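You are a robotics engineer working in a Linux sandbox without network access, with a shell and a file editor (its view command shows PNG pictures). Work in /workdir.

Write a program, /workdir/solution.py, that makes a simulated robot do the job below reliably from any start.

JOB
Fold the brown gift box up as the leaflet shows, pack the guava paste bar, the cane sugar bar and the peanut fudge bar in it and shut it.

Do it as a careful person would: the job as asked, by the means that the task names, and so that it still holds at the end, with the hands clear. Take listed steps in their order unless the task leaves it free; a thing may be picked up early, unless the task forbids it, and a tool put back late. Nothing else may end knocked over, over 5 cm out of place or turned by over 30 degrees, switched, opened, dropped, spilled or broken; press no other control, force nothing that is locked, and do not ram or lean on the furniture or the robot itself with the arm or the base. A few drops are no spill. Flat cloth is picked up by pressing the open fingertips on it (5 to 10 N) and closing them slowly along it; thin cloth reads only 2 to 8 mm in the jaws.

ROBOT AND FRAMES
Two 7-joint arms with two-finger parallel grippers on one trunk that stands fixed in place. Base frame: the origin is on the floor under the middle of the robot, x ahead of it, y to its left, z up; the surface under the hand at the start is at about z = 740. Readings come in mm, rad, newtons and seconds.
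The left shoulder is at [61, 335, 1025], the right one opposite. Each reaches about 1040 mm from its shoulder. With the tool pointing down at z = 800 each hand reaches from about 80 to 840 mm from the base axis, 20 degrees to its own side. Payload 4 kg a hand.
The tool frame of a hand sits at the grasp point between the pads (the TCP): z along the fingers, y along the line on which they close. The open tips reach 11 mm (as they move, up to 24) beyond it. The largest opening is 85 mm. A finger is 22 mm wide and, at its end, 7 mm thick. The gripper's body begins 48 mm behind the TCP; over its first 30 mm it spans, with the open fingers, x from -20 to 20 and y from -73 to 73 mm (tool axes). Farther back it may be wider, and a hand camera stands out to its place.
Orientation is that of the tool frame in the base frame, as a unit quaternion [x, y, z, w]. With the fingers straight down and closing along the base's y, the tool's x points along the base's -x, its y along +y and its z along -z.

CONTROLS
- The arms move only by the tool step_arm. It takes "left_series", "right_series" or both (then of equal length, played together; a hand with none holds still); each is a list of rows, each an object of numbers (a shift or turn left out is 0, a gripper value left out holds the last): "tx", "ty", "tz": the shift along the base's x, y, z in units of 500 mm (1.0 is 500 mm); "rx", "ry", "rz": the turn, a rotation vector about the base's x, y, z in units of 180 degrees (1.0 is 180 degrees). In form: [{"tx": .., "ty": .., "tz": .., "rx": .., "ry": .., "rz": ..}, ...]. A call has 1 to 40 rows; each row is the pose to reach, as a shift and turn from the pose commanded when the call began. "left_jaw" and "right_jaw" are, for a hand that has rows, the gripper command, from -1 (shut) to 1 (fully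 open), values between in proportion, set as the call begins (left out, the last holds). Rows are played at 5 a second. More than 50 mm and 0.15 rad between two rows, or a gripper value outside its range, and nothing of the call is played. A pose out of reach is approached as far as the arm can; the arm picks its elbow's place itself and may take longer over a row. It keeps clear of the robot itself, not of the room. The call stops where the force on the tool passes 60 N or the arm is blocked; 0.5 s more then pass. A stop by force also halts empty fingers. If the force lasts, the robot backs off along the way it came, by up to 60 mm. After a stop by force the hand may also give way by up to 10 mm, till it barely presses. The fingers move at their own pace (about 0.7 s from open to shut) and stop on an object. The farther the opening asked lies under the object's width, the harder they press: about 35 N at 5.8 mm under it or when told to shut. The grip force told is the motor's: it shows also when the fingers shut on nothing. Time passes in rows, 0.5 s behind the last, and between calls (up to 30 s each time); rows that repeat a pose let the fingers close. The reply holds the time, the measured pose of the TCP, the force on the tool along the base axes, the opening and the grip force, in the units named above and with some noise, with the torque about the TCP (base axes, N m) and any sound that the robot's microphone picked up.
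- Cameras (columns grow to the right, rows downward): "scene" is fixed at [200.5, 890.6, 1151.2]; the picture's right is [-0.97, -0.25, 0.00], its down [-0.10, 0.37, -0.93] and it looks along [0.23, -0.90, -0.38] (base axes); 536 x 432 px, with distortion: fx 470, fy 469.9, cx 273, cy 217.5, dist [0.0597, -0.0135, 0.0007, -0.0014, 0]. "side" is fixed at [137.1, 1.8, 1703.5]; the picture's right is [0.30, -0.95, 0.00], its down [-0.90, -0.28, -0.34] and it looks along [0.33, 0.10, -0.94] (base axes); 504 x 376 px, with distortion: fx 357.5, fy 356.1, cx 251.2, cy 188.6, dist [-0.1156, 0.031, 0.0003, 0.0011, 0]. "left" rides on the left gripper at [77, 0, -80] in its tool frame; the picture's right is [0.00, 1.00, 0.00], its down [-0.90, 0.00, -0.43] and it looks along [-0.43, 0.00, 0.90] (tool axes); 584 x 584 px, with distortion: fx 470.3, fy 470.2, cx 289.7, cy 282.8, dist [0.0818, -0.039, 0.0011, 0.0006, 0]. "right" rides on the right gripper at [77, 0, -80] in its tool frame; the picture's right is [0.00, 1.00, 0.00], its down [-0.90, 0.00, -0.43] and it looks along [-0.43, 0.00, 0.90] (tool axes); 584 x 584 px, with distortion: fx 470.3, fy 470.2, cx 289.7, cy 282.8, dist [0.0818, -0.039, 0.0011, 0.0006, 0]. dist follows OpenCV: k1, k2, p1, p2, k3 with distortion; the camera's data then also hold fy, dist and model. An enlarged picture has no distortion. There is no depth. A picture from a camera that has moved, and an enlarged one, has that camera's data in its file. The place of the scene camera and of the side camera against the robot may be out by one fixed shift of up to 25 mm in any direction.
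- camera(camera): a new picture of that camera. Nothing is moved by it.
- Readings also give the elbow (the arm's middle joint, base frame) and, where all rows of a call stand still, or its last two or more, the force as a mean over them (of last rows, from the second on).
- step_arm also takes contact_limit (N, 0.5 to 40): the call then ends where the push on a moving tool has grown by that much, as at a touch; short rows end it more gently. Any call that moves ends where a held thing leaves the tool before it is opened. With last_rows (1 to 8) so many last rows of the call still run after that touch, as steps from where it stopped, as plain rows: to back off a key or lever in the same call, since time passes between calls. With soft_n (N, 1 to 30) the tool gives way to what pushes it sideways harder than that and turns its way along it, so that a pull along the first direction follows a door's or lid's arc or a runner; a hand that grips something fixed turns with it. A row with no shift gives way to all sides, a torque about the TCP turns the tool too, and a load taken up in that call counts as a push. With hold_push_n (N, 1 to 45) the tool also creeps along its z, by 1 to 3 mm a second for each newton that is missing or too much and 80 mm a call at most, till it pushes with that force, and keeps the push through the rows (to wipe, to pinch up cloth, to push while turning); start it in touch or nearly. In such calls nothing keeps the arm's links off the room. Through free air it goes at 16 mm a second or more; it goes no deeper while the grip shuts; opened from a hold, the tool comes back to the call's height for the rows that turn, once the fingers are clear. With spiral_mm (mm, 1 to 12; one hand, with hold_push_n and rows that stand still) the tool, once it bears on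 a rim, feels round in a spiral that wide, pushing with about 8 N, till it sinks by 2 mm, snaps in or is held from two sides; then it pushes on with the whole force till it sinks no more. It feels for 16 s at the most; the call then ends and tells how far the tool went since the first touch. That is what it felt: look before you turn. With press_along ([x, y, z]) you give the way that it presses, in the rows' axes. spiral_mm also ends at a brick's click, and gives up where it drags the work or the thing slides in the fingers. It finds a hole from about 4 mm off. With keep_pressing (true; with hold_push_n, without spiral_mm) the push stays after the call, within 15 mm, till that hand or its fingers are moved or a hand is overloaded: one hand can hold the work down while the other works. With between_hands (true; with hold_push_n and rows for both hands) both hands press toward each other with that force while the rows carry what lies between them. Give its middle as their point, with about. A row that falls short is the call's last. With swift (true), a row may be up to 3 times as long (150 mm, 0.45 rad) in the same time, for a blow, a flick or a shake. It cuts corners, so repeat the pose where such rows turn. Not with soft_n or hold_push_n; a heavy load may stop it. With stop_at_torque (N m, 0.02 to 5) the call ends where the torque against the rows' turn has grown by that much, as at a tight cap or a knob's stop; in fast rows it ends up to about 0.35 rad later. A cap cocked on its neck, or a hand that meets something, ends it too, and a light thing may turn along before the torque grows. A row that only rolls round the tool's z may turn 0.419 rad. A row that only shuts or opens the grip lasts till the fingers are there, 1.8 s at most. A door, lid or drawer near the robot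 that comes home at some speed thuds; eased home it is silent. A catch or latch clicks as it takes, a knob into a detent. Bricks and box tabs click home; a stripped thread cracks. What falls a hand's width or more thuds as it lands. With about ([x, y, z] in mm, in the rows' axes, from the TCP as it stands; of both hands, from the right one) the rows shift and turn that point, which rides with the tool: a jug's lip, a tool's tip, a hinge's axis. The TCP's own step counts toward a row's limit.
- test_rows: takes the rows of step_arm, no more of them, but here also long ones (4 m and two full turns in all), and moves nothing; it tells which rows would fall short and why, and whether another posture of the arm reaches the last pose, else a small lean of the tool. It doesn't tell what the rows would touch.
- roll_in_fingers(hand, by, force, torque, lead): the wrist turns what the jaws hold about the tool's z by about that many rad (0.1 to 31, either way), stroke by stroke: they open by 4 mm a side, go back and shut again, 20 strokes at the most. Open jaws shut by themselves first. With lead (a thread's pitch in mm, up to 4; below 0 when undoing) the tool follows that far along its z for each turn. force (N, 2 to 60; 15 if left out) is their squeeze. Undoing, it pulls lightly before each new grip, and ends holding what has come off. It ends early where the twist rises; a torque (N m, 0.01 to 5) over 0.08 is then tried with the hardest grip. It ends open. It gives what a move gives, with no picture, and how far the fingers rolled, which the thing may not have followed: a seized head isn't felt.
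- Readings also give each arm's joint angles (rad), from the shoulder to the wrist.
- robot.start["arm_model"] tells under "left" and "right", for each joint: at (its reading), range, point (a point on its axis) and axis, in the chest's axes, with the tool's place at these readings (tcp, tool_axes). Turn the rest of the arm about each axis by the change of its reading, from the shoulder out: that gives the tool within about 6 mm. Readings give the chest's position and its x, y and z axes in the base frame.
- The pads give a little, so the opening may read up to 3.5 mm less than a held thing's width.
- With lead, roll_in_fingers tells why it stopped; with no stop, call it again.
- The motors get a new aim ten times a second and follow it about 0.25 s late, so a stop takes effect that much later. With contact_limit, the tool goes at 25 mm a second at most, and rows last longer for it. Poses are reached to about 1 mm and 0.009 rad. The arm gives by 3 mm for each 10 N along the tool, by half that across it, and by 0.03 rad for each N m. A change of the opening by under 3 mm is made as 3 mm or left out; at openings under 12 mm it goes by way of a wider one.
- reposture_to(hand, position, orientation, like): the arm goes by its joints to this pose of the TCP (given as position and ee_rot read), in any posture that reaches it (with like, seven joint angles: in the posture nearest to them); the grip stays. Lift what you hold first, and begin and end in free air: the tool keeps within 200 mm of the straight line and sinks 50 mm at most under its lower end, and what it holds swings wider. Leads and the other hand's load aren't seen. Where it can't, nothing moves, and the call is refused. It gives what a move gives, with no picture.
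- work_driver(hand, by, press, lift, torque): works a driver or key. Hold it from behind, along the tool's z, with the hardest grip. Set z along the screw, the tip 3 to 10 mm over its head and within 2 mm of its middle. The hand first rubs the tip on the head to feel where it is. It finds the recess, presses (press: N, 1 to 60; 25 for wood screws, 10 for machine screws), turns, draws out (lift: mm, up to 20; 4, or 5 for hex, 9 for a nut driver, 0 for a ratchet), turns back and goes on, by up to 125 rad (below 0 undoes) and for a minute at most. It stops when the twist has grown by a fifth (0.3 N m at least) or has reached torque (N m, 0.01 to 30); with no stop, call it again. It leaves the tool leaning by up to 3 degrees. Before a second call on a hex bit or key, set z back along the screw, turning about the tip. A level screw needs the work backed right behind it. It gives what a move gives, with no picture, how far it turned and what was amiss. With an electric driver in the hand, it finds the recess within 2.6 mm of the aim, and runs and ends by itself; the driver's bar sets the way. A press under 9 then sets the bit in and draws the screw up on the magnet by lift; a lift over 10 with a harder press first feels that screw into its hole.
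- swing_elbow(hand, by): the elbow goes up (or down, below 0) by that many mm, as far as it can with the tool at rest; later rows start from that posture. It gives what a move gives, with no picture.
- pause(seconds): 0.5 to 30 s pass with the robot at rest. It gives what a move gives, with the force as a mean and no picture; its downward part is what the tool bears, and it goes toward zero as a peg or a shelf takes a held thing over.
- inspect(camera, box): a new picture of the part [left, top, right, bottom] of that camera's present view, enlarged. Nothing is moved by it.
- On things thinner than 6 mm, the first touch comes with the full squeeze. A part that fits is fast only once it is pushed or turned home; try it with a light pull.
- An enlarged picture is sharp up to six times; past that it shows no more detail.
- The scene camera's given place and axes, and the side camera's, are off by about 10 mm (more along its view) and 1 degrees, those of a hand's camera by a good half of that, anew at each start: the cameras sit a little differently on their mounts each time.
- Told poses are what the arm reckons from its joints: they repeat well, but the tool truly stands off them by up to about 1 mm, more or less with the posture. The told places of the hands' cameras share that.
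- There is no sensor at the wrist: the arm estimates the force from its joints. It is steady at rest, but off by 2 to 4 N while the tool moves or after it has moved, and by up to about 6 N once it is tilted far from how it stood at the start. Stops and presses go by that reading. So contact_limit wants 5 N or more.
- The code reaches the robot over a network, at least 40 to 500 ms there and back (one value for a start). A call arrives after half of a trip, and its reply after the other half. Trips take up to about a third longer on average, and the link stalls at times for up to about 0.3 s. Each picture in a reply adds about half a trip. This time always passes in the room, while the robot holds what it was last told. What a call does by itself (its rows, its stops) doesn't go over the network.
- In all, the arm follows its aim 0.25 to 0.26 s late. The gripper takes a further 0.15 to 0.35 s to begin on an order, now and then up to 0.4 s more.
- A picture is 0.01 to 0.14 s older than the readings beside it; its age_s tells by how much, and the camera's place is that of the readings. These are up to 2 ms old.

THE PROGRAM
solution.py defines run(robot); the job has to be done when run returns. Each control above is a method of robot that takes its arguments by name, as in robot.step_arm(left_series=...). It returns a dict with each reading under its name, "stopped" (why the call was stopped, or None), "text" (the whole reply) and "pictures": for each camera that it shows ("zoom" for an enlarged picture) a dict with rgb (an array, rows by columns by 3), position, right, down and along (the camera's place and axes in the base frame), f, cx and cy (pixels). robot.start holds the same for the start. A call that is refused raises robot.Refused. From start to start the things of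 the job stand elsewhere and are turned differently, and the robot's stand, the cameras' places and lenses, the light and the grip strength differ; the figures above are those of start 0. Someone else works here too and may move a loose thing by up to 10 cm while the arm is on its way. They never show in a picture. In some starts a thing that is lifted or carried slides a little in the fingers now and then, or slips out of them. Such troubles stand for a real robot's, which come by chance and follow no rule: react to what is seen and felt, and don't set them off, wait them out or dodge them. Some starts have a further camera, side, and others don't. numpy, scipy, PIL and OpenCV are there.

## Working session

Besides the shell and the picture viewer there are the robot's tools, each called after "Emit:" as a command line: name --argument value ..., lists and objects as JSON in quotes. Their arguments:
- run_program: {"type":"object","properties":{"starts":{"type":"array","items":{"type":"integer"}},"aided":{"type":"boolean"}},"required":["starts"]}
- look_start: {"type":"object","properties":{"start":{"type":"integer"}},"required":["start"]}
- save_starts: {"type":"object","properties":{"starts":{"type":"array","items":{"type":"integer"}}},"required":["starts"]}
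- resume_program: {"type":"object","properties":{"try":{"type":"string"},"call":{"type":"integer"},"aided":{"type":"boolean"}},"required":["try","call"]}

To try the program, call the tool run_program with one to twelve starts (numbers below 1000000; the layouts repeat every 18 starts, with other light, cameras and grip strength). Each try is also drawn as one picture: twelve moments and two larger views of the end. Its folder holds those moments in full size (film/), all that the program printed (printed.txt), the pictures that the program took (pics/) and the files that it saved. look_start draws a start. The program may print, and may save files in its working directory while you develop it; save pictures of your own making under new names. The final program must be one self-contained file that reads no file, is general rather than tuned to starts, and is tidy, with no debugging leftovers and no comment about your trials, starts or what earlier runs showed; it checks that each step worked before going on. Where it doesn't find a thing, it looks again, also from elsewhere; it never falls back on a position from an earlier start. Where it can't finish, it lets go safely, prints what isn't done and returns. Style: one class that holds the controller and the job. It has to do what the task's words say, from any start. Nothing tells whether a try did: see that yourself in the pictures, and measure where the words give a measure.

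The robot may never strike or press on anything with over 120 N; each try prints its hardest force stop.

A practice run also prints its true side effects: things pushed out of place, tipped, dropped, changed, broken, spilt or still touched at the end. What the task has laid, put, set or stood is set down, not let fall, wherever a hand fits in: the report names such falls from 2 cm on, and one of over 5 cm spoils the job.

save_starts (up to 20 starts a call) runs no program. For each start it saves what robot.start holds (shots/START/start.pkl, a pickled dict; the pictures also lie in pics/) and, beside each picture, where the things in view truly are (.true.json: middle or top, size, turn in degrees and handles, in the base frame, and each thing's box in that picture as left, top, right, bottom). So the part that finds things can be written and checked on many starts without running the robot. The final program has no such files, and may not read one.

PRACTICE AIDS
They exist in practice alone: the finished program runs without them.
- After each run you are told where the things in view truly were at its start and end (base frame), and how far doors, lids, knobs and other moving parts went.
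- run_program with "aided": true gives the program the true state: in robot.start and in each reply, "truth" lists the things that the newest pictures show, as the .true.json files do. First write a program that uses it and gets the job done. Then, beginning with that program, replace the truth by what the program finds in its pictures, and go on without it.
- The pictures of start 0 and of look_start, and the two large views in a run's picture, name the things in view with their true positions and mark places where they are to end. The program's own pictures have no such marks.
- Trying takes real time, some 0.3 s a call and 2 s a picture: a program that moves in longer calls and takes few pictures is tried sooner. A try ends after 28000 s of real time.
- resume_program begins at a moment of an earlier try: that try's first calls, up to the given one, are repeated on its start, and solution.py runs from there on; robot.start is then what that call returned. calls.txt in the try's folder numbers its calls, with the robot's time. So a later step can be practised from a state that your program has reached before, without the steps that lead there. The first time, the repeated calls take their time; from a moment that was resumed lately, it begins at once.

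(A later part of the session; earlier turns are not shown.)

```bash
cd /workdir && sed -n 800,1200p w/core.py; cat w/dev.py; cat w/mk3.py
```

```text
        """The back wall has opened a little by now: turn it to the right hand and push it upright."""
        def finger(x, y, z):
            return self.tool((x, y, z), CORNER, BACK, 42)

        self.take_box("left", self.folding_place - (0, 0, 45))
        self.travel("right", finger(240, 118, 50), 300, jaw=0)
        self.move("right", finger(25, 118, 50))
        self.mark("behind", "right")
        self.move("right", finger(25, 52, 50), step=10, rest=3)
        self.mark("wall", "right")
        self.move("right", finger(25, 100, 50), finger(200, 130, 130))
        self.mark("wall", "right")
        self.stand_by("right")
        self.carry("left", self.folding_place)
        self.release_box("left")
        self.observe({"back wall": 86})

    @staticmethod
    def curled(side, outer, inner, along=48):
        """A point on the outside of the inner wall, for given bends of the outer wall and of the two creases above it."""
        x, z = 91.0, 1.0
        for length, angle in ((63.7, outer), (5, outer + inner / 2), (along, outer + inner), (1, outer + inner - 90)):
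            x, z = x + length * cos(angle), z + length * sin(angle)
        return vec(side * x, 0, z)

    def roll_side(self, hand):
        """Lift the side flap with one finger and comb it over the ears and down into the box."""
        side = -SIDE[hand]

        def comb(spot, lean, opening, offset):
            return self.tool(spot + vec(0, -17, 0), fingertips(opening) + vec(0, side * offset, 0), FRONT, lean, (side, 0))

        def leading(spot, opening):
            return comb(spot, 50, opening, opening / 2 + 9)

        self.move(hand, comb(vec(280 * side, 0, 130), 20, 0, 0), leading(vec(250 * side, 0, 22), 0), jaw=0)
        self.move(hand, leading(vec(208 * side, 0, 22), 0), *[leading(self.curled(side, outer, 8), 0) for outer in (18, 28, 38, 48)], step=12)
        self.mark("comb", hand)
        self.move(hand, *[leading(self.curled(side, outer, 8), 62) for outer in (58, 68, 78)], step=12, jaw=62)
        self.move(hand, *[leading(self.curled(side, *bends), 62) for bends in ((86, 15), (90, 30), (90, 45))], step=10)
        self.mark("comb", hand)
        for z, lean, opening, rest in ((42, 42, 62, 1), (38, 31, 58, 1), (34, 20, 52, 1), (32, 6, 40, 35), (20, 0, 32, 1)):
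            self.move(hand, comb(vec(92.5 * side, 0, z), lean, opening, -opening / 2), jaw=opening, step=10, swing=0.08, rest=rest)
            self.mark("squeeze", hand)

    def lock_side(self, hand):
        """Squeeze the doubled wall flat and press on its top till its tabs click into the base."""
        side = -SIDE[hand]

        def astride(z, opening):
            return self.tool((92.5 * side, 30, z), fingertips(opening) - vec(0, side * opening / 2, 0), FRONT, 28)

        self.move(hand, astride(22, 24), jaw=24, step=10)
        self.move(hand, astride(16, 16), jaw=16, step=10, rest=1)
        self.move(hand, astride(18, 3), jaw=3, rest=8)
        self.mark("squeeze %.1f %.1f" % (self.opening(hand), self.state[hand + "_gripper_force"]), hand)
        if self.opening(hand) > 7:
            self.grip(hand, 0)
            self.mark("harder %.1f %.1f" % (self.opening(hand), self.state[hand + "_gripper_force"]), hand)
        self.grip(hand, 26)
        self.move(hand, astride(90, 26))
        self.mark("free", hand)
        if not self.clicked:
            self.move(hand, self.tool((88.5 * side, -8, 78), fingertips(0), FRONT), jaw=0, rest=6)
            self.touch_down(hand, 16)
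            self.mark("touch", hand)
            for force in (10, 16, 24):
                if not self.clicked:
                    self.shift(hand, 0, rest=10, hold_push_n=force)
                    self.mark("press %d" % force, hand)
            self.let_go(hand)

    def fold_side(self, hand):
        panels = [hand + panel for panel in (" outer wall", " wall top", " inner wall")]
        if self.bends["back wall"] < 84:
            self.straighten_back_wall()
        self.take_box(OTHER[hand], self.folding_place)
        if self.bends[panels[0]] < 75:
            self.clicked = False
            self.roll_side(hand)
        else:
            self.travel(hand, self.tool((75 * -SIDE[hand], 0, 30), fingertips(45), FRONT), 130, jaw=45)
        self.lock_side(hand)
        self.release_box(OTHER[hand])
        self.observe(dict.fromkeys(panels, 90))
        require(self.clicked and self.bends[panels[0]] > 82, "the side wall has not locked")

    # ---------------------------------------------------------------- packing

    def over_bar(self, hand, bar, height):
        rot = pointing_down(SIDE[hand] * ((SIDE[hand] * bar[2] - 50) % 180 + 50))
        return vec(*bar[:2], TABLE_Z + height) - rot @ BAR_GRIP, rot

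    def pick_up(self, name):
        """Take a bar with a grip too light to dent it, and tell which hand has it."""
        expected = self.bars.pop(name)
        hand = nearer(expected)
        self.travel(hand, self.over_bar(hand, expected, 40), 130, jaw=85)
        require(self.find_bar(name, [self.snap(hand)]), "the %s is gone" % name)
        bar = self.bars[name]
        require(apart(bar, expected) < 15 and abs(sin(bar[2] - expected[2])) < 0.2, "the %s has been moved" % name)
        del self.bars[name]
        self.move(hand, self.over_bar(hand, bar, 40), self.over_bar(hand, bar, 28), jaw=60)
        require(not self.move(hand, self.over_bar(hand, bar, 5), contact_limit=6, step=5), "the fingers came down on something")
        for squeeze in BARS[name][2] * vec(1, 1.25, 1.5):
            self.shift(hand, 0, jaw=BAR_SIZE[1] - squeeze, rest=5)
            self.mark("grip %.1f %.1f" % (squeeze, self.state[hand + "_gripper_force"]), hand)
            if self.state[hand + "_gripper_force"] > 2.8:
                self.laden = hand
                self.shift(hand, UP * 27)
                self.mark("bar %.1f" % self.state[hand + "_gripper_force"], hand)
                self.check_load()
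                return hand
            self.grip(hand, 60)
        raise Trouble("the %s is not between the fingers" % name)

    def put_down(self, hand, pose):
        self.check_load()
        self.mark("carried", hand)
        self.move(hand, pose, contact_limit=6, step=4)
        self.mark("down", hand)
        self.laden = None
        self.grip(hand, 46)

    def leeway(self, name, spots):
        """How far a bar at these spots is from being in the way of the work."""
        x, y, _ = self.flat_place
        middles = [self.point(BLANK_MIDDLE), self.turning_spot, vec(x, y, 0), vec(self.folding_place[0], 0, 0)]
        busy = [(spot, BLANK_RADIUS + 55) for a, b in zip(middles, middles[1:]) for spot in np.linspace(a, b, 5)]
        busy += [((x, y + along), 110) for along in (-370, -290, 270)] + [((self.folding_place[0], along), 130) for along in (-300, 300)]
        busy += [(bar, 110) for other, bar in self.bars.items() if other != name and spots.ndim > 1]
        return np.min([apart(spots, spot) - radius for spot, radius in busy], axis=0)

    def clear_table(self):
        """Move aside the bars that lie where the blank or the hands will go."""
        for name in BARS:
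            bar = self.bar(name)
            if self.leeway(name, bar) > -10:
                continue
            hand = self.pick_up(name)
            leeway = np.min([self.leeway(name, CHART), self.rim - 70, self.room - 130, 590 - apart(CHART, shoulder(hand))], axis=0)
            spot = CHART.reshape(-1, 3)[np.argmin(apart(CHART, bar) - 20 * np.minimum(leeway, 10))]
            rot = self.aim[hand][1]
            self.move(hand, (spot + UP * 32 - rot @ BAR_GRIP, rot), step=25)
            self.put_down(hand, (spot + UP * 3.5 - rot @ BAR_GRIP, rot))
            self.bars[name] = vec(*spot[:2], bar[2])
            self.let_go(hand)
            self.stand_by(hand)

    def widest_gap(self):
        """The place along the box that is farthest from the bars in it, and how far."""
        places = np.arange(47, -48, -1)
        gaps = np.min([abs(places - x) for x in self.packed.values()] or [np.inf], axis=0)
        return places[np.argmax(gaps)], np.max(gaps)

    def part_bars(self):
        """Push the packed bars apart, just so far that the lid's wings still pass outside them."""
        def fingers(x, z, opening=0):
            return self.tool((x, 6, z), fingertips(opening), FRONT)

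        hand, x = nearer(self.box), self.widest_gap()[0]
        self.travel(hand, fingers(x, 90), 280, jaw=0)
        self.confirm_box(hand)
        require(not self.move(hand, fingers(x, 8), contact_limit=6, step=5), "the fingers came down on something")
        self.move(hand, fingers(0, 8), step=10)
        self.move(hand, fingers(0, 8, 33), jaw=33, rest=4)
        self.mark("parted", hand)
        self.stand_by(hand)
        self.look_in()

    def lay_in(self, hand):
        """Carry the bar low round the box, lift it over the side wall and lay it down, leaning away from the nearer wall."""
        def over(x, z, lean=0):
            return self.tool((x, 2, z), BAR_GRIP, FRONT, lean, (-np.sign(x) or 1, 0))

        start, rot = self.local(hand, BAR_GRIP), self.aim[hand][1]
        x, gap = self.widest_gap()
        side, lean = -SIDE[hand], abs(x) / 3
        polar = np.linspace((np.hypot(*start[:2]), np.degrees(np.arctan2(*start[:2]))), (ELBOW_ROOM, 90 * side), 5)[1:-1]
        way = [(self.point((r * sin(bearing), r * cos(bearing), 32)) - rot @ BAR_GRIP, rot) for r, bearing in polar]
        self.move(hand, *way, over(ELBOW_ROOM * side, 32), step=30)
        self.confirm_box(hand)
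        self.move(hand, over(200 * side, 32), over(200 * side, 84), over(x / 2, 84), over(x, 58, lean), over(x, 22, lean), step=30)
        self.put_down(hand, over(x, 4 if gap > 56 else 14.5, lean))
        self.move(hand, over(x, 60, lean), over(x / 2, 90), over(200 * side, 110), step=30)

    def pack(self, name):
        if name not in self.bars:
            self.look_in()
            if name in self.packed:
                return
        bar, stand = self.bar(name), self.folding_place.copy()
        if apart(bar, stand) < ELBOW_ROOM:
            stand[1] = bar[1] + np.copysign(ELBOW_ROOM + 20, self.box[1] - bar[1])
        self.bring_box(stand)
        if self.widest_gap()[1] < 56:
            self.part_bars()
        self.lay_in(self.pick_up(name))
        self.look_in()
        require(name in self.packed, "the %s is not in the box" % name)

    # ---------------------------------------------------------------- shutting

    def at_tuck(self, hand, bend=0, above=22, back=0):
        return self.tool((-20 * SIDE[hand], 59 + back, 175), fingertips(0) + vec(0, 0, above), (-SIDE[hand], 0), bend, FRONT)

    def pinch_tuck(self, hand):
        self.travel(hand, self.at_tuck(hand, above=80), 320, jaw=50)
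        self.confirm_box(hand)
        self.pinch(hand, self.at_tuck(hand))

    def release_tuck(self, hand, bend=0):
        self.grip(hand, 40)
        self.move(hand, self.at_tuck(hand, bend, 80), step=25)

    def fold_wing(self, hand):
        side = -SIDE[hand]

        def finger(x, y):
            return self.tool((x * side, y, 128), fingertips(0), FRONT, 50, (side, 0))

        def on_wing(angle):
            return finger(87 + 40 * cos(angle), 57 - 40 * sin(angle) + 12 * np.clip(3 * cos(angle), -1, 1))

        self.bring_box(self.folding_place)
        self.pinch_tuck(OTHER[hand])
        self.travel(hand, finger(190, 90), 250, jaw=0)
        self.move(hand, on_wing(-30), step=25)
        self.move(hand, *[on_wing(a) for a in np.linspace(-10, 162, 18)], step=12)
        self.wait(14)
        self.mark("wing", hand)
        self.move(hand, *[on_wing(a) for a in (140, 120, 100, 80)], finger(190, 10), step=20)
        self.mark("released", hand)
        self.stand_by(hand)
        self.release_tuck(OTHER[hand])
        self.observe({hand + " wing": 94})
        require(self.bends[hand + " wing"] > 85, "the wing does not stay folded")

    def steady_box(self):
        self.bring_box(self.shutting_place)
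        self.hold("left", (-97, 0), (-1, 0), 260, force=12, lean=22, height=60)

    def bend_tuck(self):
        if self.bends["tuck"] > 45:
            return
        self.steady_box()
        self.pinch_tuck("right")
        self.move("right", *[self.at_tuck("right", bend, back=bend / 10) for bend in range(10, 101, 10)], swing=0.1)
        self.wait(14)
        self.mark("tuck", "right")
        self.move("right", *[self.at_tuck("right", bend) for bend in (90, 80, 70)], swing=0.1)
        self.release_tuck("right", 70)
        self.move("right", self.at_tuck("right", 30, 90))
        self.mark("released", "right")
        self.let_go("left")
        self.observe({"tuck": 62})
        require(self.bends["tuck"] > 45, "the tuck flap does not stay bent")

    def lower_lid(self):
        """Comb the tuck flap under with the front finger; then the rear one leads the lid down till the flap is in the box."""
        def jaws(tip, lean, opening, finger):
            return self.tool((0, *tip), fingertips(opening) - vec(0, finger * opening / 2, 0), (1, 0), lean, FRONT)

        def on_tuck(angle):
            tip = 58 - 46 * sin(angle) + 7 * np.clip(1.5 * cos(angle - 25), 0, 1), 176 + 46 * cos(angle)
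            return jaws(tip, -15 * min(1, angle / 80), 60, -1)

        def on_lid(angle, lean):
            return jaws((57 - 75 * sin(angle) + cos(angle), 65 + 75 * cos(angle) + sin(angle)), lean, 38, 1)

        self.travel("right", jaws((40, 245), 0, 60, -1), 320, jaw=60)
        self.confirm_box("right")
        self.move("right", on_tuck(35))
        self.move("right", *[on_tuck(a) for a in range(50, 111, 10)], step=10, rest=2)
        self.mark("comb", "right")
        self.move("right", on_lid(0, -15), jaw=38, step=4, rest=2)
        self.mark("vee", "right")
        self.move("right", *[on_lid(a, max(a - 32, -15)) for a in range(8, 65, 8)], step=10)
        self.mark("lid", "right")
        self.move("right", on_lid(70, 18), on_lid(78, 5), on_lid(86, 0), step=10)
        self.mark("lid", "right")
        self.let_go("right")

    def shut_lid(self):
        require(not 20 < self.bends["lid"] < 70, "the lid hangs half open")
        self.steady_box()
        if self.bends["lid"] < 70:
            self.lower_lid()
        else:
            self.travel("right", self.tool((15, -40, 120), fingertips(0), (1, 0)), 200)
        self.move("right", self.tool((15, -40, 92), fingertips(0), (1, 0)), jaw=0, rest=2)
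        self.touch_down("right", 34)
        self.shift("right", -UP * 2, rest=10)
        self.mark("home", "right")
        self.let_go("right")
        self.let_go("left")
        self.observe({"lid": 90, "tuck": 88})
        require(self.bends["lid"] > 84, "the lid does not stay shut")

    # ---------------------------------------------------------------- the job

    def withdraw(self):
        """Let go of everything gently and take the hands away."""
        for hand in HANDS:
            self.settle(hand)
            if self.laden == hand:
                self.touch_down(hand, self.pose(hand)[0][2] - TABLE_Z - BAR_GRIP[2] - 3)
                self.laden = None
            self.grip(hand, self.opening(hand) + 20)
            self.shift(hand, -30 * self.pose(hand)[1][:, 2] + 30 * UP)
        for hand in HANDS:
            self.stand_by(hand)

    def steps(self):
        steps = [("find the things", self.survey, ()),
                 ("raise the front wall", self.raise_front_wall, ()),
                 ("lift the tuck flap", self.lift_tuck, ()),
                 ("lift the lid", self.lift_lid, ()),
                 ("raise the back wall", self.raise_back_wall, ())]
        for task, step in (("fold the %s ears", self.fold_ears), ("raise the %s side", self.crease_side), ("lock the %s side", self.fold_side)):
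            steps += [(task % hand, step, (hand,)) for hand in ("right", "left")]
        steps += [("pack the " + name, self.pack, (name,)) for name in BARS]
        steps += [("fold the %s wing" % hand, self.fold_wing, (hand,)) for hand in ("right", "left")]
        return steps + [("bend the tuck flap", self.bend_tuck, ()), ("shut the lid", self.shut_lid, ())]

    def attempt(self, step, arguments, again):
        try:
            if again and self.flat_place is not None:
                self.observe()
            step(*arguments)
            return True
        except (Trouble, self.robot.Refused) as trouble:
            print("Trouble:", trouble)
        with suppress(Trouble, self.robot.Refused):
            self.withdraw()
        return False

    def work(self):
        steps = self.steps()
        for number, (task, step, arguments) in enumerate(steps):
            if not any(self.attempt(step, arguments, again) for again in range(TRIES)):
                print("Not done:", ", ".join(task for task, _, _ in steps[number:]))
                return
        print("The box is folded, packed and shut.")


import json,pickle,base64,zlib
KEEP=('mount','box','bends','bars','packed','rim','room','turning_spot','flat_place','folding_place','shutting_place')
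def short(n): return ''.join(w[0] for w in n.split()) if n not in('lid','tuck') else n
def tname(n): return n.replace('brown gift box ','').replace('tuck flap','tuck').replace('lid wing','wing')
class Dev(GiftBoxPacker):
    first=0; last=99; n0=0
    def __init__(s,robot):
        super().__init__(robot); s.n=s.n0; s.T={}; s.snd=[]; s.shown={}; s.pic=0; s.note(robot.start)
    def say(s,*a,loud=False):
        t=' '.join(map(str,a)).replace(', ',',')
        with open('marks.txt','a') as f: f.write(t+'\n')
        if loud: print(t)
    def note(s,r):
        for t in r.get('truth') or []: s.T[tname(t['name'])]=dict(t,at=s.n)
    def call(s,name,**k):
        try: r=super().call(name,**k)
        except s.robot.Refused as e: s.say('[%d] REFUSED'%s.n,name,str(e)[:200],loud=True); raise
        s.n+=1; s.note(r)
        ex=[l for l in r.get('text','').split('\n') if not l.startswith(('left_','right_','chest','time','left joints','right joints'))]
        s.snd+=[l[:90] for l in ex if 'leant' in l or 'heard' in l.lower()]
        if r.get('stopped') and 'contact_limit' not in k: s.snd.append('STOP '+r['stopped'][:60])
        if 'out of reach' in r.get('text',''): s.say('REACH',s.n,ex,[r[h+'_joint angles'] for h in HANDS],loud=True)
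        with open('log.jsonl','a') as f: f.write(json.dumps(dict(n=s.n,name=name,k=k,r={a:b for a,b in r.items() if a not in('pictures','text')},extra=ex))+'\n')
        return r
    def snap(s,hand):
        v=super().snap(hand); v['n']=s.n; return v
    def ang(s):
        out=[]
        for n,v in sorted(s.T.items()):
            if 'now' in v and abs(v['now']-s.shown.get(n,0))>=1:
                s.shown[n]=v['now']; out.append('%s=%.0f'%(short(n),v['now'])+('' if v['at']>=s.n-2 else '?'))
        return ' '.join(out)
    def mark(s,tag,hand=None):
        t='[%d] %s'%(s.n,tag); b=s.T.get('brown gift box')
        if hand: t+=' %s f%s o%.0f'%(s.local(hand,vec(*CORNER)).round().astype(int).tolist(),(s.axes().T@s.force(hand)).round().astype(int).tolist(),s.opening(hand))
        if b and b['at']==s.n and hand:
            d=s.axes().T@(vec(*b['centre'])-s.point((0,0,1))); t+=' box%+.0f%+.0f%+.0f/%+.0f'%(*d,(b['yaw']-s.box[2]+180)%360-180)+(' t%d'%b['tilt'] if b['tilt'] else '')
        if s.laden and s.held in s.T and s.T[s.held]['at']==s.n:
            b=s.T[s.held]; p,R=s.pose(s.laden); t+=' held%s t%d'%((R.T@(vec(*b['centre'])-p)).round().astype(int).tolist(),b['tilt'])
        s.say(t,s.ang(),*s.snd,loud=any('leant' in x or 'thud' in x for x in s.snd)); s.snd=[]
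    held=None
    def pick_up(s,name): s.held=name; return super().pick_up(name)
    def find_bar(s,name,views):
        ok=super().find_bar(name,views); b=s.T.get(name)
        if ok and b: s.say('     err %+.1f %+.1f %+.1f'%(*(s.bars[name][:2]-b['centre'][:2]),(s.bars[name][2]-b['yaw']+90)%180-90))
        return ok
    def measure(s,views,changed):
        before=(s.box.copy(),dict(s.bends),list(changed)); ok=super().measure(views,changed); b=s.T.get('brown gift box')
        true={n:s.T[n]['now'] for n in s.bends if n in s.T}
        with open('measures.pkl','ab') as f: pickle.dump(dict(n=[v['n'] for v in views],before=before,mount=s.mount,true=true,box=b and [*b['centre'][:2],b['yaw']],at={n:v['at'] for n,v in s.T.items()}),f)
        if ok and b:
            d=s.axes().T@(s.point((0,0,1))-vec(*b['centre']))
            s.say('     at',s.box.round().tolist(),'err %+.1f %+.1f %+.1f'%(*d[:2],(s.box[2]-b['yaw']+180)%360-180),*['%s %.0f/%.0f'%(short(n),s.bends[n],true[n]) for n in true if n in changed or abs(s.bends[n]-true[n])>4])
        return ok
    def steps(s): return super().steps()[s.first:s.last+1]
    def attempt(s,step,arguments,again):
        i=[(f,a) for _,f,a in super().steps()].index((step,arguments)); s.say('== %d %s %s call %d t%.0f'%(i,step.__name__,' '.join(arguments),s.n,s.state['time']))
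        if not again: pickle.dump((s.n,{k:getattr(s,k) for k in KEEP}),open('state%d.pkl'%i,'wb'))
        ok=super().attempt(step,arguments,again)
        if not ok: s.mark('FAILED'); print('step',i,'call',s.n)
        return ok
    def report(s):
        s.say('END',' '.join('%s=%.0f'%(short(n),v['now']) for n,v in sorted(s.T.items()) if 'now' in v),*['%s%s'%(n[:4],(s.axes().T@(vec(*s.T[n]['centre'])-s.point((0,0,0)))).round().astype(int).tolist()) for n in BARS if n in s.T],loud=True)
def run(robot):
    s=Dev(robot)
    if STATE: s.__dict__.update(pickle.loads(zlib.decompress(base64.b64decode(STATE))))
    s.work(); s.report()
STATE=None
"""mk3.py [last] | mk3.py RUN_start first [last] [extra.py]: build dev solution.py (with saved state for resuming)"""
import sys,pickle,base64,zlib,glob,py_compile
a=sys.argv[1:]; src=open('/workdir/w/core.py').read()+open('/workdir/w/dev.py').read()
ex=[x for x in a if x.endswith('.py')]; a=[x for x in a if x not in ex]
if len(a)>=2:
    d=glob.glob('/workdir/runs/'+a[0]+'*')[0]; n,st=pickle.load(open(d+'/state%s.pkl'%a[1].split(':')[0],'rb'))
    src+='STATE=%r\nDev.first=%s; Dev.n0=%d\n'%(base64.b64encode(zlib.compress(pickle.dumps(st))).decode(),a[1].split(':')[-1],n); print('resume',d.split('/')[-1],'call',n); a=a[2:]
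if a: src+='Dev.last=%s\n'%a[0]
for x in ex: src+=open(x).read()
open('/workdir/solution.py','w').write(src); py_compile.compile('/workdir/solution.py',doraise=True)
```

```bash
cd /workdir && cat w/t9.py; echo ------; cat w/x1.py; echo ------; cat w/off.py; echo -----; cat w/pk.py; echo ----; cat w/pic.py; echo; cat w/ms.py; ls runs | tail -30
```

```text
from off import *; import core,re
def faces(w,l=95,h=17):
    ring=vec((-1,-1),(1,-1),(1,1),(-1,1))*(l/2,w/2); low,high=np.c_[ring,np.zeros(4)],np.c_[ring,np.full(4,h)]
    return [high]+[vec(low[i-1],low[i],high[i],high[i-1]) for i in range(4)]
key=sys.argv[1]; name=[n for n in BARS if key in n][0]
for d in sorted(sum([glob.glob('/workdir/runs/'+a+'*') for a in sys.argv[2:]],[])):
    log=[json.loads(l) for l in open(d+'/log.jsonl')]; cams=[e['n'] for e in log if e['name']=='camera']
    fs=[f for f in sorted(glob.glob(d+'/pics/*.png')) if not f.split('/')[-1].startswith('000')]; F=dict(zip(cams,fs))
    st=sorted(glob.glob(d+'/state*.pkl'),key=lambda f:int(re.findall(r'\d+',f)[-1]))[-1]; s=Off(); s.mount=pickle.load(open(st,'rb'))[1]['mount']; out=[]
    for i,e in enumerate(log):
        if e['name']!='camera' or i==0: continue
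        h=e['k']['camera']; p=log[i-1]['r'].get(h+'_position'); T=[t for t in e['r'].get('truth') or [] if t['name']==name]
        if not p or p[2]>810 or not T or apart(p,T[0]['centre'])>25: continue
        v=dict(read_picture(load(F[e['n']])),hand=h); t=T[0]; z=t['centre'][2]-748.5
        val,_,share=fit_outline([wrapper(v,name)],lambda x:[s.drawn(v,[f+(0,0,z) for f in faces(x[3],x[4])],x)],vec(*t['centre'][:2],t['yaw'],38,95),(10,10,10,8,8))
        g=[]
        for e2 in log[i+1:i+12]:
            if e2['name']!='step_arm': continue
            r=e2['r']; j=e2['k'].get(h+'_jaw')
            if j is not None and (j+1)*42.5<41 or (g and r[h+'_gripper_force']>1.5) or (g and 'left the' in (r['stopped'] or '')): g.append('%s%.1f/%.1f%s'%('' if j is None else 'c%.1f:'%((j+1)*42.5),r[h+'_opening'],r[h+'_gripper_force'],'!' if 'left the' in (r['stopped'] or '') else ''))
        print(d[-12:].replace('start',''),e['n'],h[0],'w%.1f l%.0f'%(val[3],val[4]),' '.join(g[:5]))
------

def xwork(s):
    h='left'; N='guava paste bar'; s.settle(h); p,R=s.aim[h]
    def g(o,rest=3):
        s.call('step_arm',left_series=[{}]*rest,left_jaw=o/42.5-1); r=s.state
        return r[h+'_opening'],r[h+'_gripper_force'],bool(r['stopped'])
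    def area(): return int((wrapper(s.snap(h),N)>0).sum()/100)
    s.say('area',area())
    for pre,o in ((41,38),(40.6,37.5),(50,37.5),(40.1,37),(50,37),(39.6,36.5),(50,36.5),(50,36)):
        out=[]
        for k in range(30):
            g(pre); out.append(g(o))
            if pre<45 and k%3==2: g(50)
        g(60); a=np.array(out,float)
        s.say(pre,o,'open %.1f..%.1f force %.1f..%.1f mean %.1f stops %s area %d'%(a[:,0].min(),a[:,0].max(),a[:,1].min(),a[:,1].max(),a[:,1].mean(),np.nonzero(a[:,2])[0].tolist(),area()))
Dev.work=xwork
------
import sys,glob,json,pickle,time; sys.path.insert(0,'/workdir/w')
from core import *
from vis import load
from mont import mont
def truth(i):
    T={}
    for f in glob.glob(f'/workdir/shots/{i%18}/pics/*.true.json')+glob.glob(f'/workdir/shots/{900+i%18}/pics/*.true.json'):
        for t in json.load(open(f))['things']: T[t['name']]=t
    return T
def views(d):
    out=[]
    for f in sorted(glob.glob(d+'/pics/*.png')):
        h=f[:-4].split('_')[-1]
        if h in HANDS: p=load(f); out.append(dict(read_picture(p),hand=h,rgb=p['rgb'],file=f))
    return out
class Off(GiftBoxPacker):
    def __init__(s):
        s.mount={h:np.zeros(6) for h in HANDS}; s.box=vec(0,0,0); s.bends=dict.fromkeys(list(PANELS)[1:],0.0); s.bars={}
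    def mark(s,t,h=None): s.last=t
    def overlay(s,v,faces=None,place=None,key=None):
        im=cv2.undistort(v['rgb'][:,:,::-1].copy(),v['lens'],vec(*load(v['file'])['dist'])) if key is None else cv2.cvtColor(((v[key]+1)*110).astype(np.uint8),cv2.COLOR_GRAY2BGR)
        for f in (faces or card_faces(s.bends)[1::2]): cv2.polylines(im,[np.round(s.pixels(v,placed(f,s.box if place is None else place))*16).astype(np.int32)],True,(0,0,255),1,cv2.LINE_AA,4)
        return im
-----
import json,sys,glob
d=glob.glob('/workdir/runs/'+sys.argv[1].replace('_','_start'))[0]; a,b=int(sys.argv[2]),int(sys.argv[3]); h=sys.argv[4]; key=sys.argv[5]
for e in map(json.loads,open(d+'/log.jsonl')):
    if a<=e['n']<=b:
        r=e['r']; T=[t for t in r.get('truth') or [] if key in t['name'] or t['name']=='brown gift box']
        print(e['n'],e['name'][:5],len(e['k'].get(h+'_series',[])),r.get('time'),r.get(h+'_position'),r.get(h+'_opening'),r.get(h+'_gripper_force'),(r.get('stopped') or '')[:70],[x[:40] for x in e['extra'] if 'heard' in x],*[(t['name'][:4],*map(int,t['centre']),int(t['yaw']),int(t['tilt'])) for t in T])
----
"""pic.py RUN_start:call[:x0,y0,x1,y1] ... -> /tmp/m.png (camera pictures by call number)"""
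from off import *
def file_of(d,n):
    d=glob.glob('/workdir/runs/'+d.replace('_','_start')+'*')[0]
    cams=[e['n'] for e in map(json.loads,open(d+'/log.jsonl')) if e['name']=='camera']
    fs=[f for f in sorted(glob.glob(d+'/pics/*.png')) if not f.split('/')[-1].startswith('000')]
    return dict(zip(cams,fs))[min(cams,key=lambda c:abs(c-n))]
if __name__=='__main__':
    ims=[]
    for a in sys.argv[1:]:
        p=a.split(':'); im=cv2.imread(file_of(p[0],int(p[1])))
        if len(p)>2: x0,y0,x1,y1=map(int,p[2].split(',')); im=im[y0:y1,x0:x1]
        ims.append(im)
    mont(ims,min(4,len(ims)),(400,400),'/tmp/m.png',sys.argv[1:])

"""measure records with their pictures"""
from off import *
def records(d):
    d=glob.glob('/workdir/runs/'+d.replace('_','_start')+'*')[0] if not d.startswith('/') else d
    log=[json.loads(l) for l in open(d+'/log.jsonl')]; cams=[e['n'] for e in log if e['name']=='camera']
    fs=[f for f in sorted(glob.glob(d+'/pics/*.png')) if not f.split('/')[-1].startswith('000')]
    assert len(fs)==len(cams),(len(fs),len(cams))
    F=dict(zip(cams,fs)); out=[]
    with open(d+'/measures.pkl','rb') as f:
        while True:
            try: r=pickle.load(f)
            except EOFError: break
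            if out and out[-1]['n']==r['n']: continue
            r['files']=[F[n] for n in r['n']]; r['run']=d; out.append(r)
    return out
def vs(r):
    out=[]
    for f in r['files']: p=load(f); out.append(dict(read_picture(p),hand=f[:-4].split('_')[-1],rgb=p['rgb'],file=f))
    return out
def true_state(r):
    s=Off(); s.mount=r['mount']; s.box=vec(*r['box']); s.bends.update(r['true']); return s
if __name__=='__main__':
    ims=[];lab=[]
    for a in sys.argv[1:]:
        d,n=a.split(':'); r=[r for r in records(d) if r['n'][-1]>=int(n)-3][0]; s=true_state(r)
        for v in vs(r): ims+=[s.overlay(v),s.overlay(v,key='card')]; lab+=[a,'']
    mont(ims,4,(440,440),'/tmp/m.png',lab)
045_start912
045_start913
045_start914
045_start915
045_start916
045_start917
046_start907
046_start909
046_start912
046_start916
047_start918
047_start919
047_start920
047_start923
048_start923
049_start919
049_start921
049_start922
049_start924
049_start926
050_start919
051_start928
051_start929
051_start931
051_start932
051_start933
051_start935
052_start932
053_start932
054_start932
```

```bash
cd /workdir; cat w/t6.py
```

```text
import sys; sys.path.insert(0,'/workdir/w')
from off import *; from mock import *
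class P(GiftBoxPacker):
    def mark(s,*a): pass
    def snap(s,h): return None
    def measure(s,v,c): return True
    def confirm_box(s,h): pass
    def find_bar(s,n,v): s.bars[n]=s.last_bar; return True
    def pick_up(s,n): s.last_bar=s.bars[n]; s.cur=n; return super().pick_up(n)
    def look_in(s):
        s.observe()
        if s.inbox is not None: s.packed[s.cur]=s.inbox; s.inbox=None
    inbox=None
    def lay_in(s,h): s.inbox=s.widest_gap()[0]; super().lay_in(h)
    def touch_down(s,*a): super().touch_down(*a); return True
    def move(s,h,*p,**k):
        if k.get('contact_limit') in (6,10): k.pop('contact_limit')
        return super().move(h,*p,**k)
    def call(s,c,**k):
        r=super().call(c,**k); s.clicked=True; return r
    def drag(s,st): super().drag(st); print('  drag to',s.box.round(),end='')
    def put_down(s,h,p): super().put_down(h,p); print('  put',p[0][:2].round(),end='')
for a in sys.argv[2:]:
    d=sorted(glob.glob('/workdir/runs/04[45]_start%s'%a))[-1]; V=views(d)[2:]; o=Off(); o.box,o.mount=pickle.load(open(d+'/cal.pkl','rb')); o.chart(V); o.plan()
    m=Mock(); p=P(m); p.__dict__.update({k:v for k,v in o.__dict__.items() if k!='last'}); T=truth(int(a)); p.bars={n:vec(*T[n]['centre'][:2],T[n]['yaw']) for n in BARS}
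    p.box[2]=p.box[2]%360-360
    for h in HANDS: p.stand_by(h)
    print(a,p.flat_place,end='')
    m.tag='layout'; p.lay_out(12)
    if sys.argv[1]=='all':
      for t,f,args in p.steps()[1:]:
        m.tag=t
        if t=='lock the right side': p.bends['back wall']=80
        f(*args)
    print(); print(m.summary(True))
```

```bash
cd /workdir; ls w
```

```text
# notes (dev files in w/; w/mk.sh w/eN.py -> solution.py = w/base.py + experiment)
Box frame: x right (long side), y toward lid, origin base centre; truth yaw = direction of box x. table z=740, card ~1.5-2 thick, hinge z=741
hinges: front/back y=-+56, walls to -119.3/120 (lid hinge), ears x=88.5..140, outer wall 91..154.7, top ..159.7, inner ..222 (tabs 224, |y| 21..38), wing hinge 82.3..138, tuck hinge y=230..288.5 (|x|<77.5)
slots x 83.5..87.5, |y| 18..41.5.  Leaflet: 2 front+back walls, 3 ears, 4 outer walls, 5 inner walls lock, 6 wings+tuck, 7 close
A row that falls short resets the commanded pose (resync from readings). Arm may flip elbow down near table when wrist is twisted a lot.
Wrist range: BOTH hands yaw +35..-315 (about +Z from start orientation; left near centre only to about +5). Beyond that the elbow flips down (bad).
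a.png
b.png
base.py
c.png
c1.py
c2.py
c3.py
c4.py
c5.py
c6.py
core.py
core_v1.py
core_v2.py
core_v3.py
core_v4.py
core_v5.py
core_v6.py
dev.py
dev_v1.py
e1.py
e10.py
e2.py
e3.py
e4.py
e5.py
e6.py
e7.py
e8.py
e9.py
f1.py
f2.py
f3.py
f4.py
f5.py
f6.py
f7.py
g1.py
kin.py
log.py
mk.sh
mk2.sh
mk3.py
mock.py
mont.py
ms.py
off.py
p1.py
p2.py
p3.py
pic.py
pk.py
t.py
t10.py
t11.py
t2.py
t3.py
t4.py
t5.py
t6.py
t7.py
t8.py
t9.py
vis.py
x1.py
```

```bash
cd /workdir && grep -h "held\[" runs/04[6-9]*/marks.txt runs/05*/marks.txt | sed -E 's/.*\] ([a-z]+).*held(\[[^]]*\] t[0-9]+).*/\1 \2/' | sort | uniq -c | sort -k1,1nr | head -50; grep -c "held\[" runs/05*/marks.txt
```

```text
     20 o [-7,0,19] t0
     15 o [-6,0,19] t0
     10 o [-8,0,19] t0
      9 o [-5,0,19] t0
      8 o [-6,0,18] t0
      8 o [-6,0,20] t0
      7 o [-9,0,19] t0
      5 o [-5,1,19] t0
      5 o [-7,0,18] t0
      5 o [-7,0,20] t0
      5 o [-8,0,18] t0
      4 o [-4,-1,19] t0
      4 o [-5,0,17] t0
      4 o [-5,0,18] t0
      4 o [-6,1,19] t0
      4 o [-8,0,20] t0
      3 o [-4,0,20] t0
      3 o [-6,0,17] t0
      3 o [-6,0,18] t4
      3 o [-6,0,19] t15
      3 o [-9,0,20] t0
      2 confirm [-7,0,20] t0
      2 confirm [-8,0,19] t0
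      2 confirm [-8,0,20] t0
      2 o [-10,0,18] t0
      2 o [-3,-1,19] t0
      2 o [-4,0,19] t0
      2 o [-5,-1,17] t0
      2 o [-5,0,19] t2
      2 o [-6,0,16] t0
      2 o [-6,0,18] t2
      2 o [-7,-1,19] t0
      2 o [-7,-2,19] t0
      2 o [-7,0,18] t11
      2 o [-7,1,18] t0
      2 o [-8,0,19] t16
      2 o [-8,1,19] t0
      2 o [-9,0,18] t0
      2 o [-9,0,18] t10
      2 o [-9,0,19] t16
      1 confirm [-4,0,19] t0
      1 confirm [-4,0,20] t0
      1 confirm [-5,-1,46] t0
      1 confirm [-5,0,19] t0
      1 confirm [-6,0,19] t0
      1 confirm [-7,1,19] t0
      1 confirm [-8,0,18] t0
      1 confirm [-9,0,19] t0
      1 o [-3,-1,20] t0
      1 o [-3,0,20] t0
runs/050_start919/marks.txt:12
runs/051_start928/marks.txt:8
runs/051_start929/marks.txt:6
runs/051_start931/marks.txt:24
runs/051_start932/marks.txt:0
runs/051_start933/marks.txt:23
runs/051_start935/marks.txt:21
runs/052_start932/marks.txt:0
runs/053_start932/marks.txt:0
runs/054_start932/marks.txt:0
```

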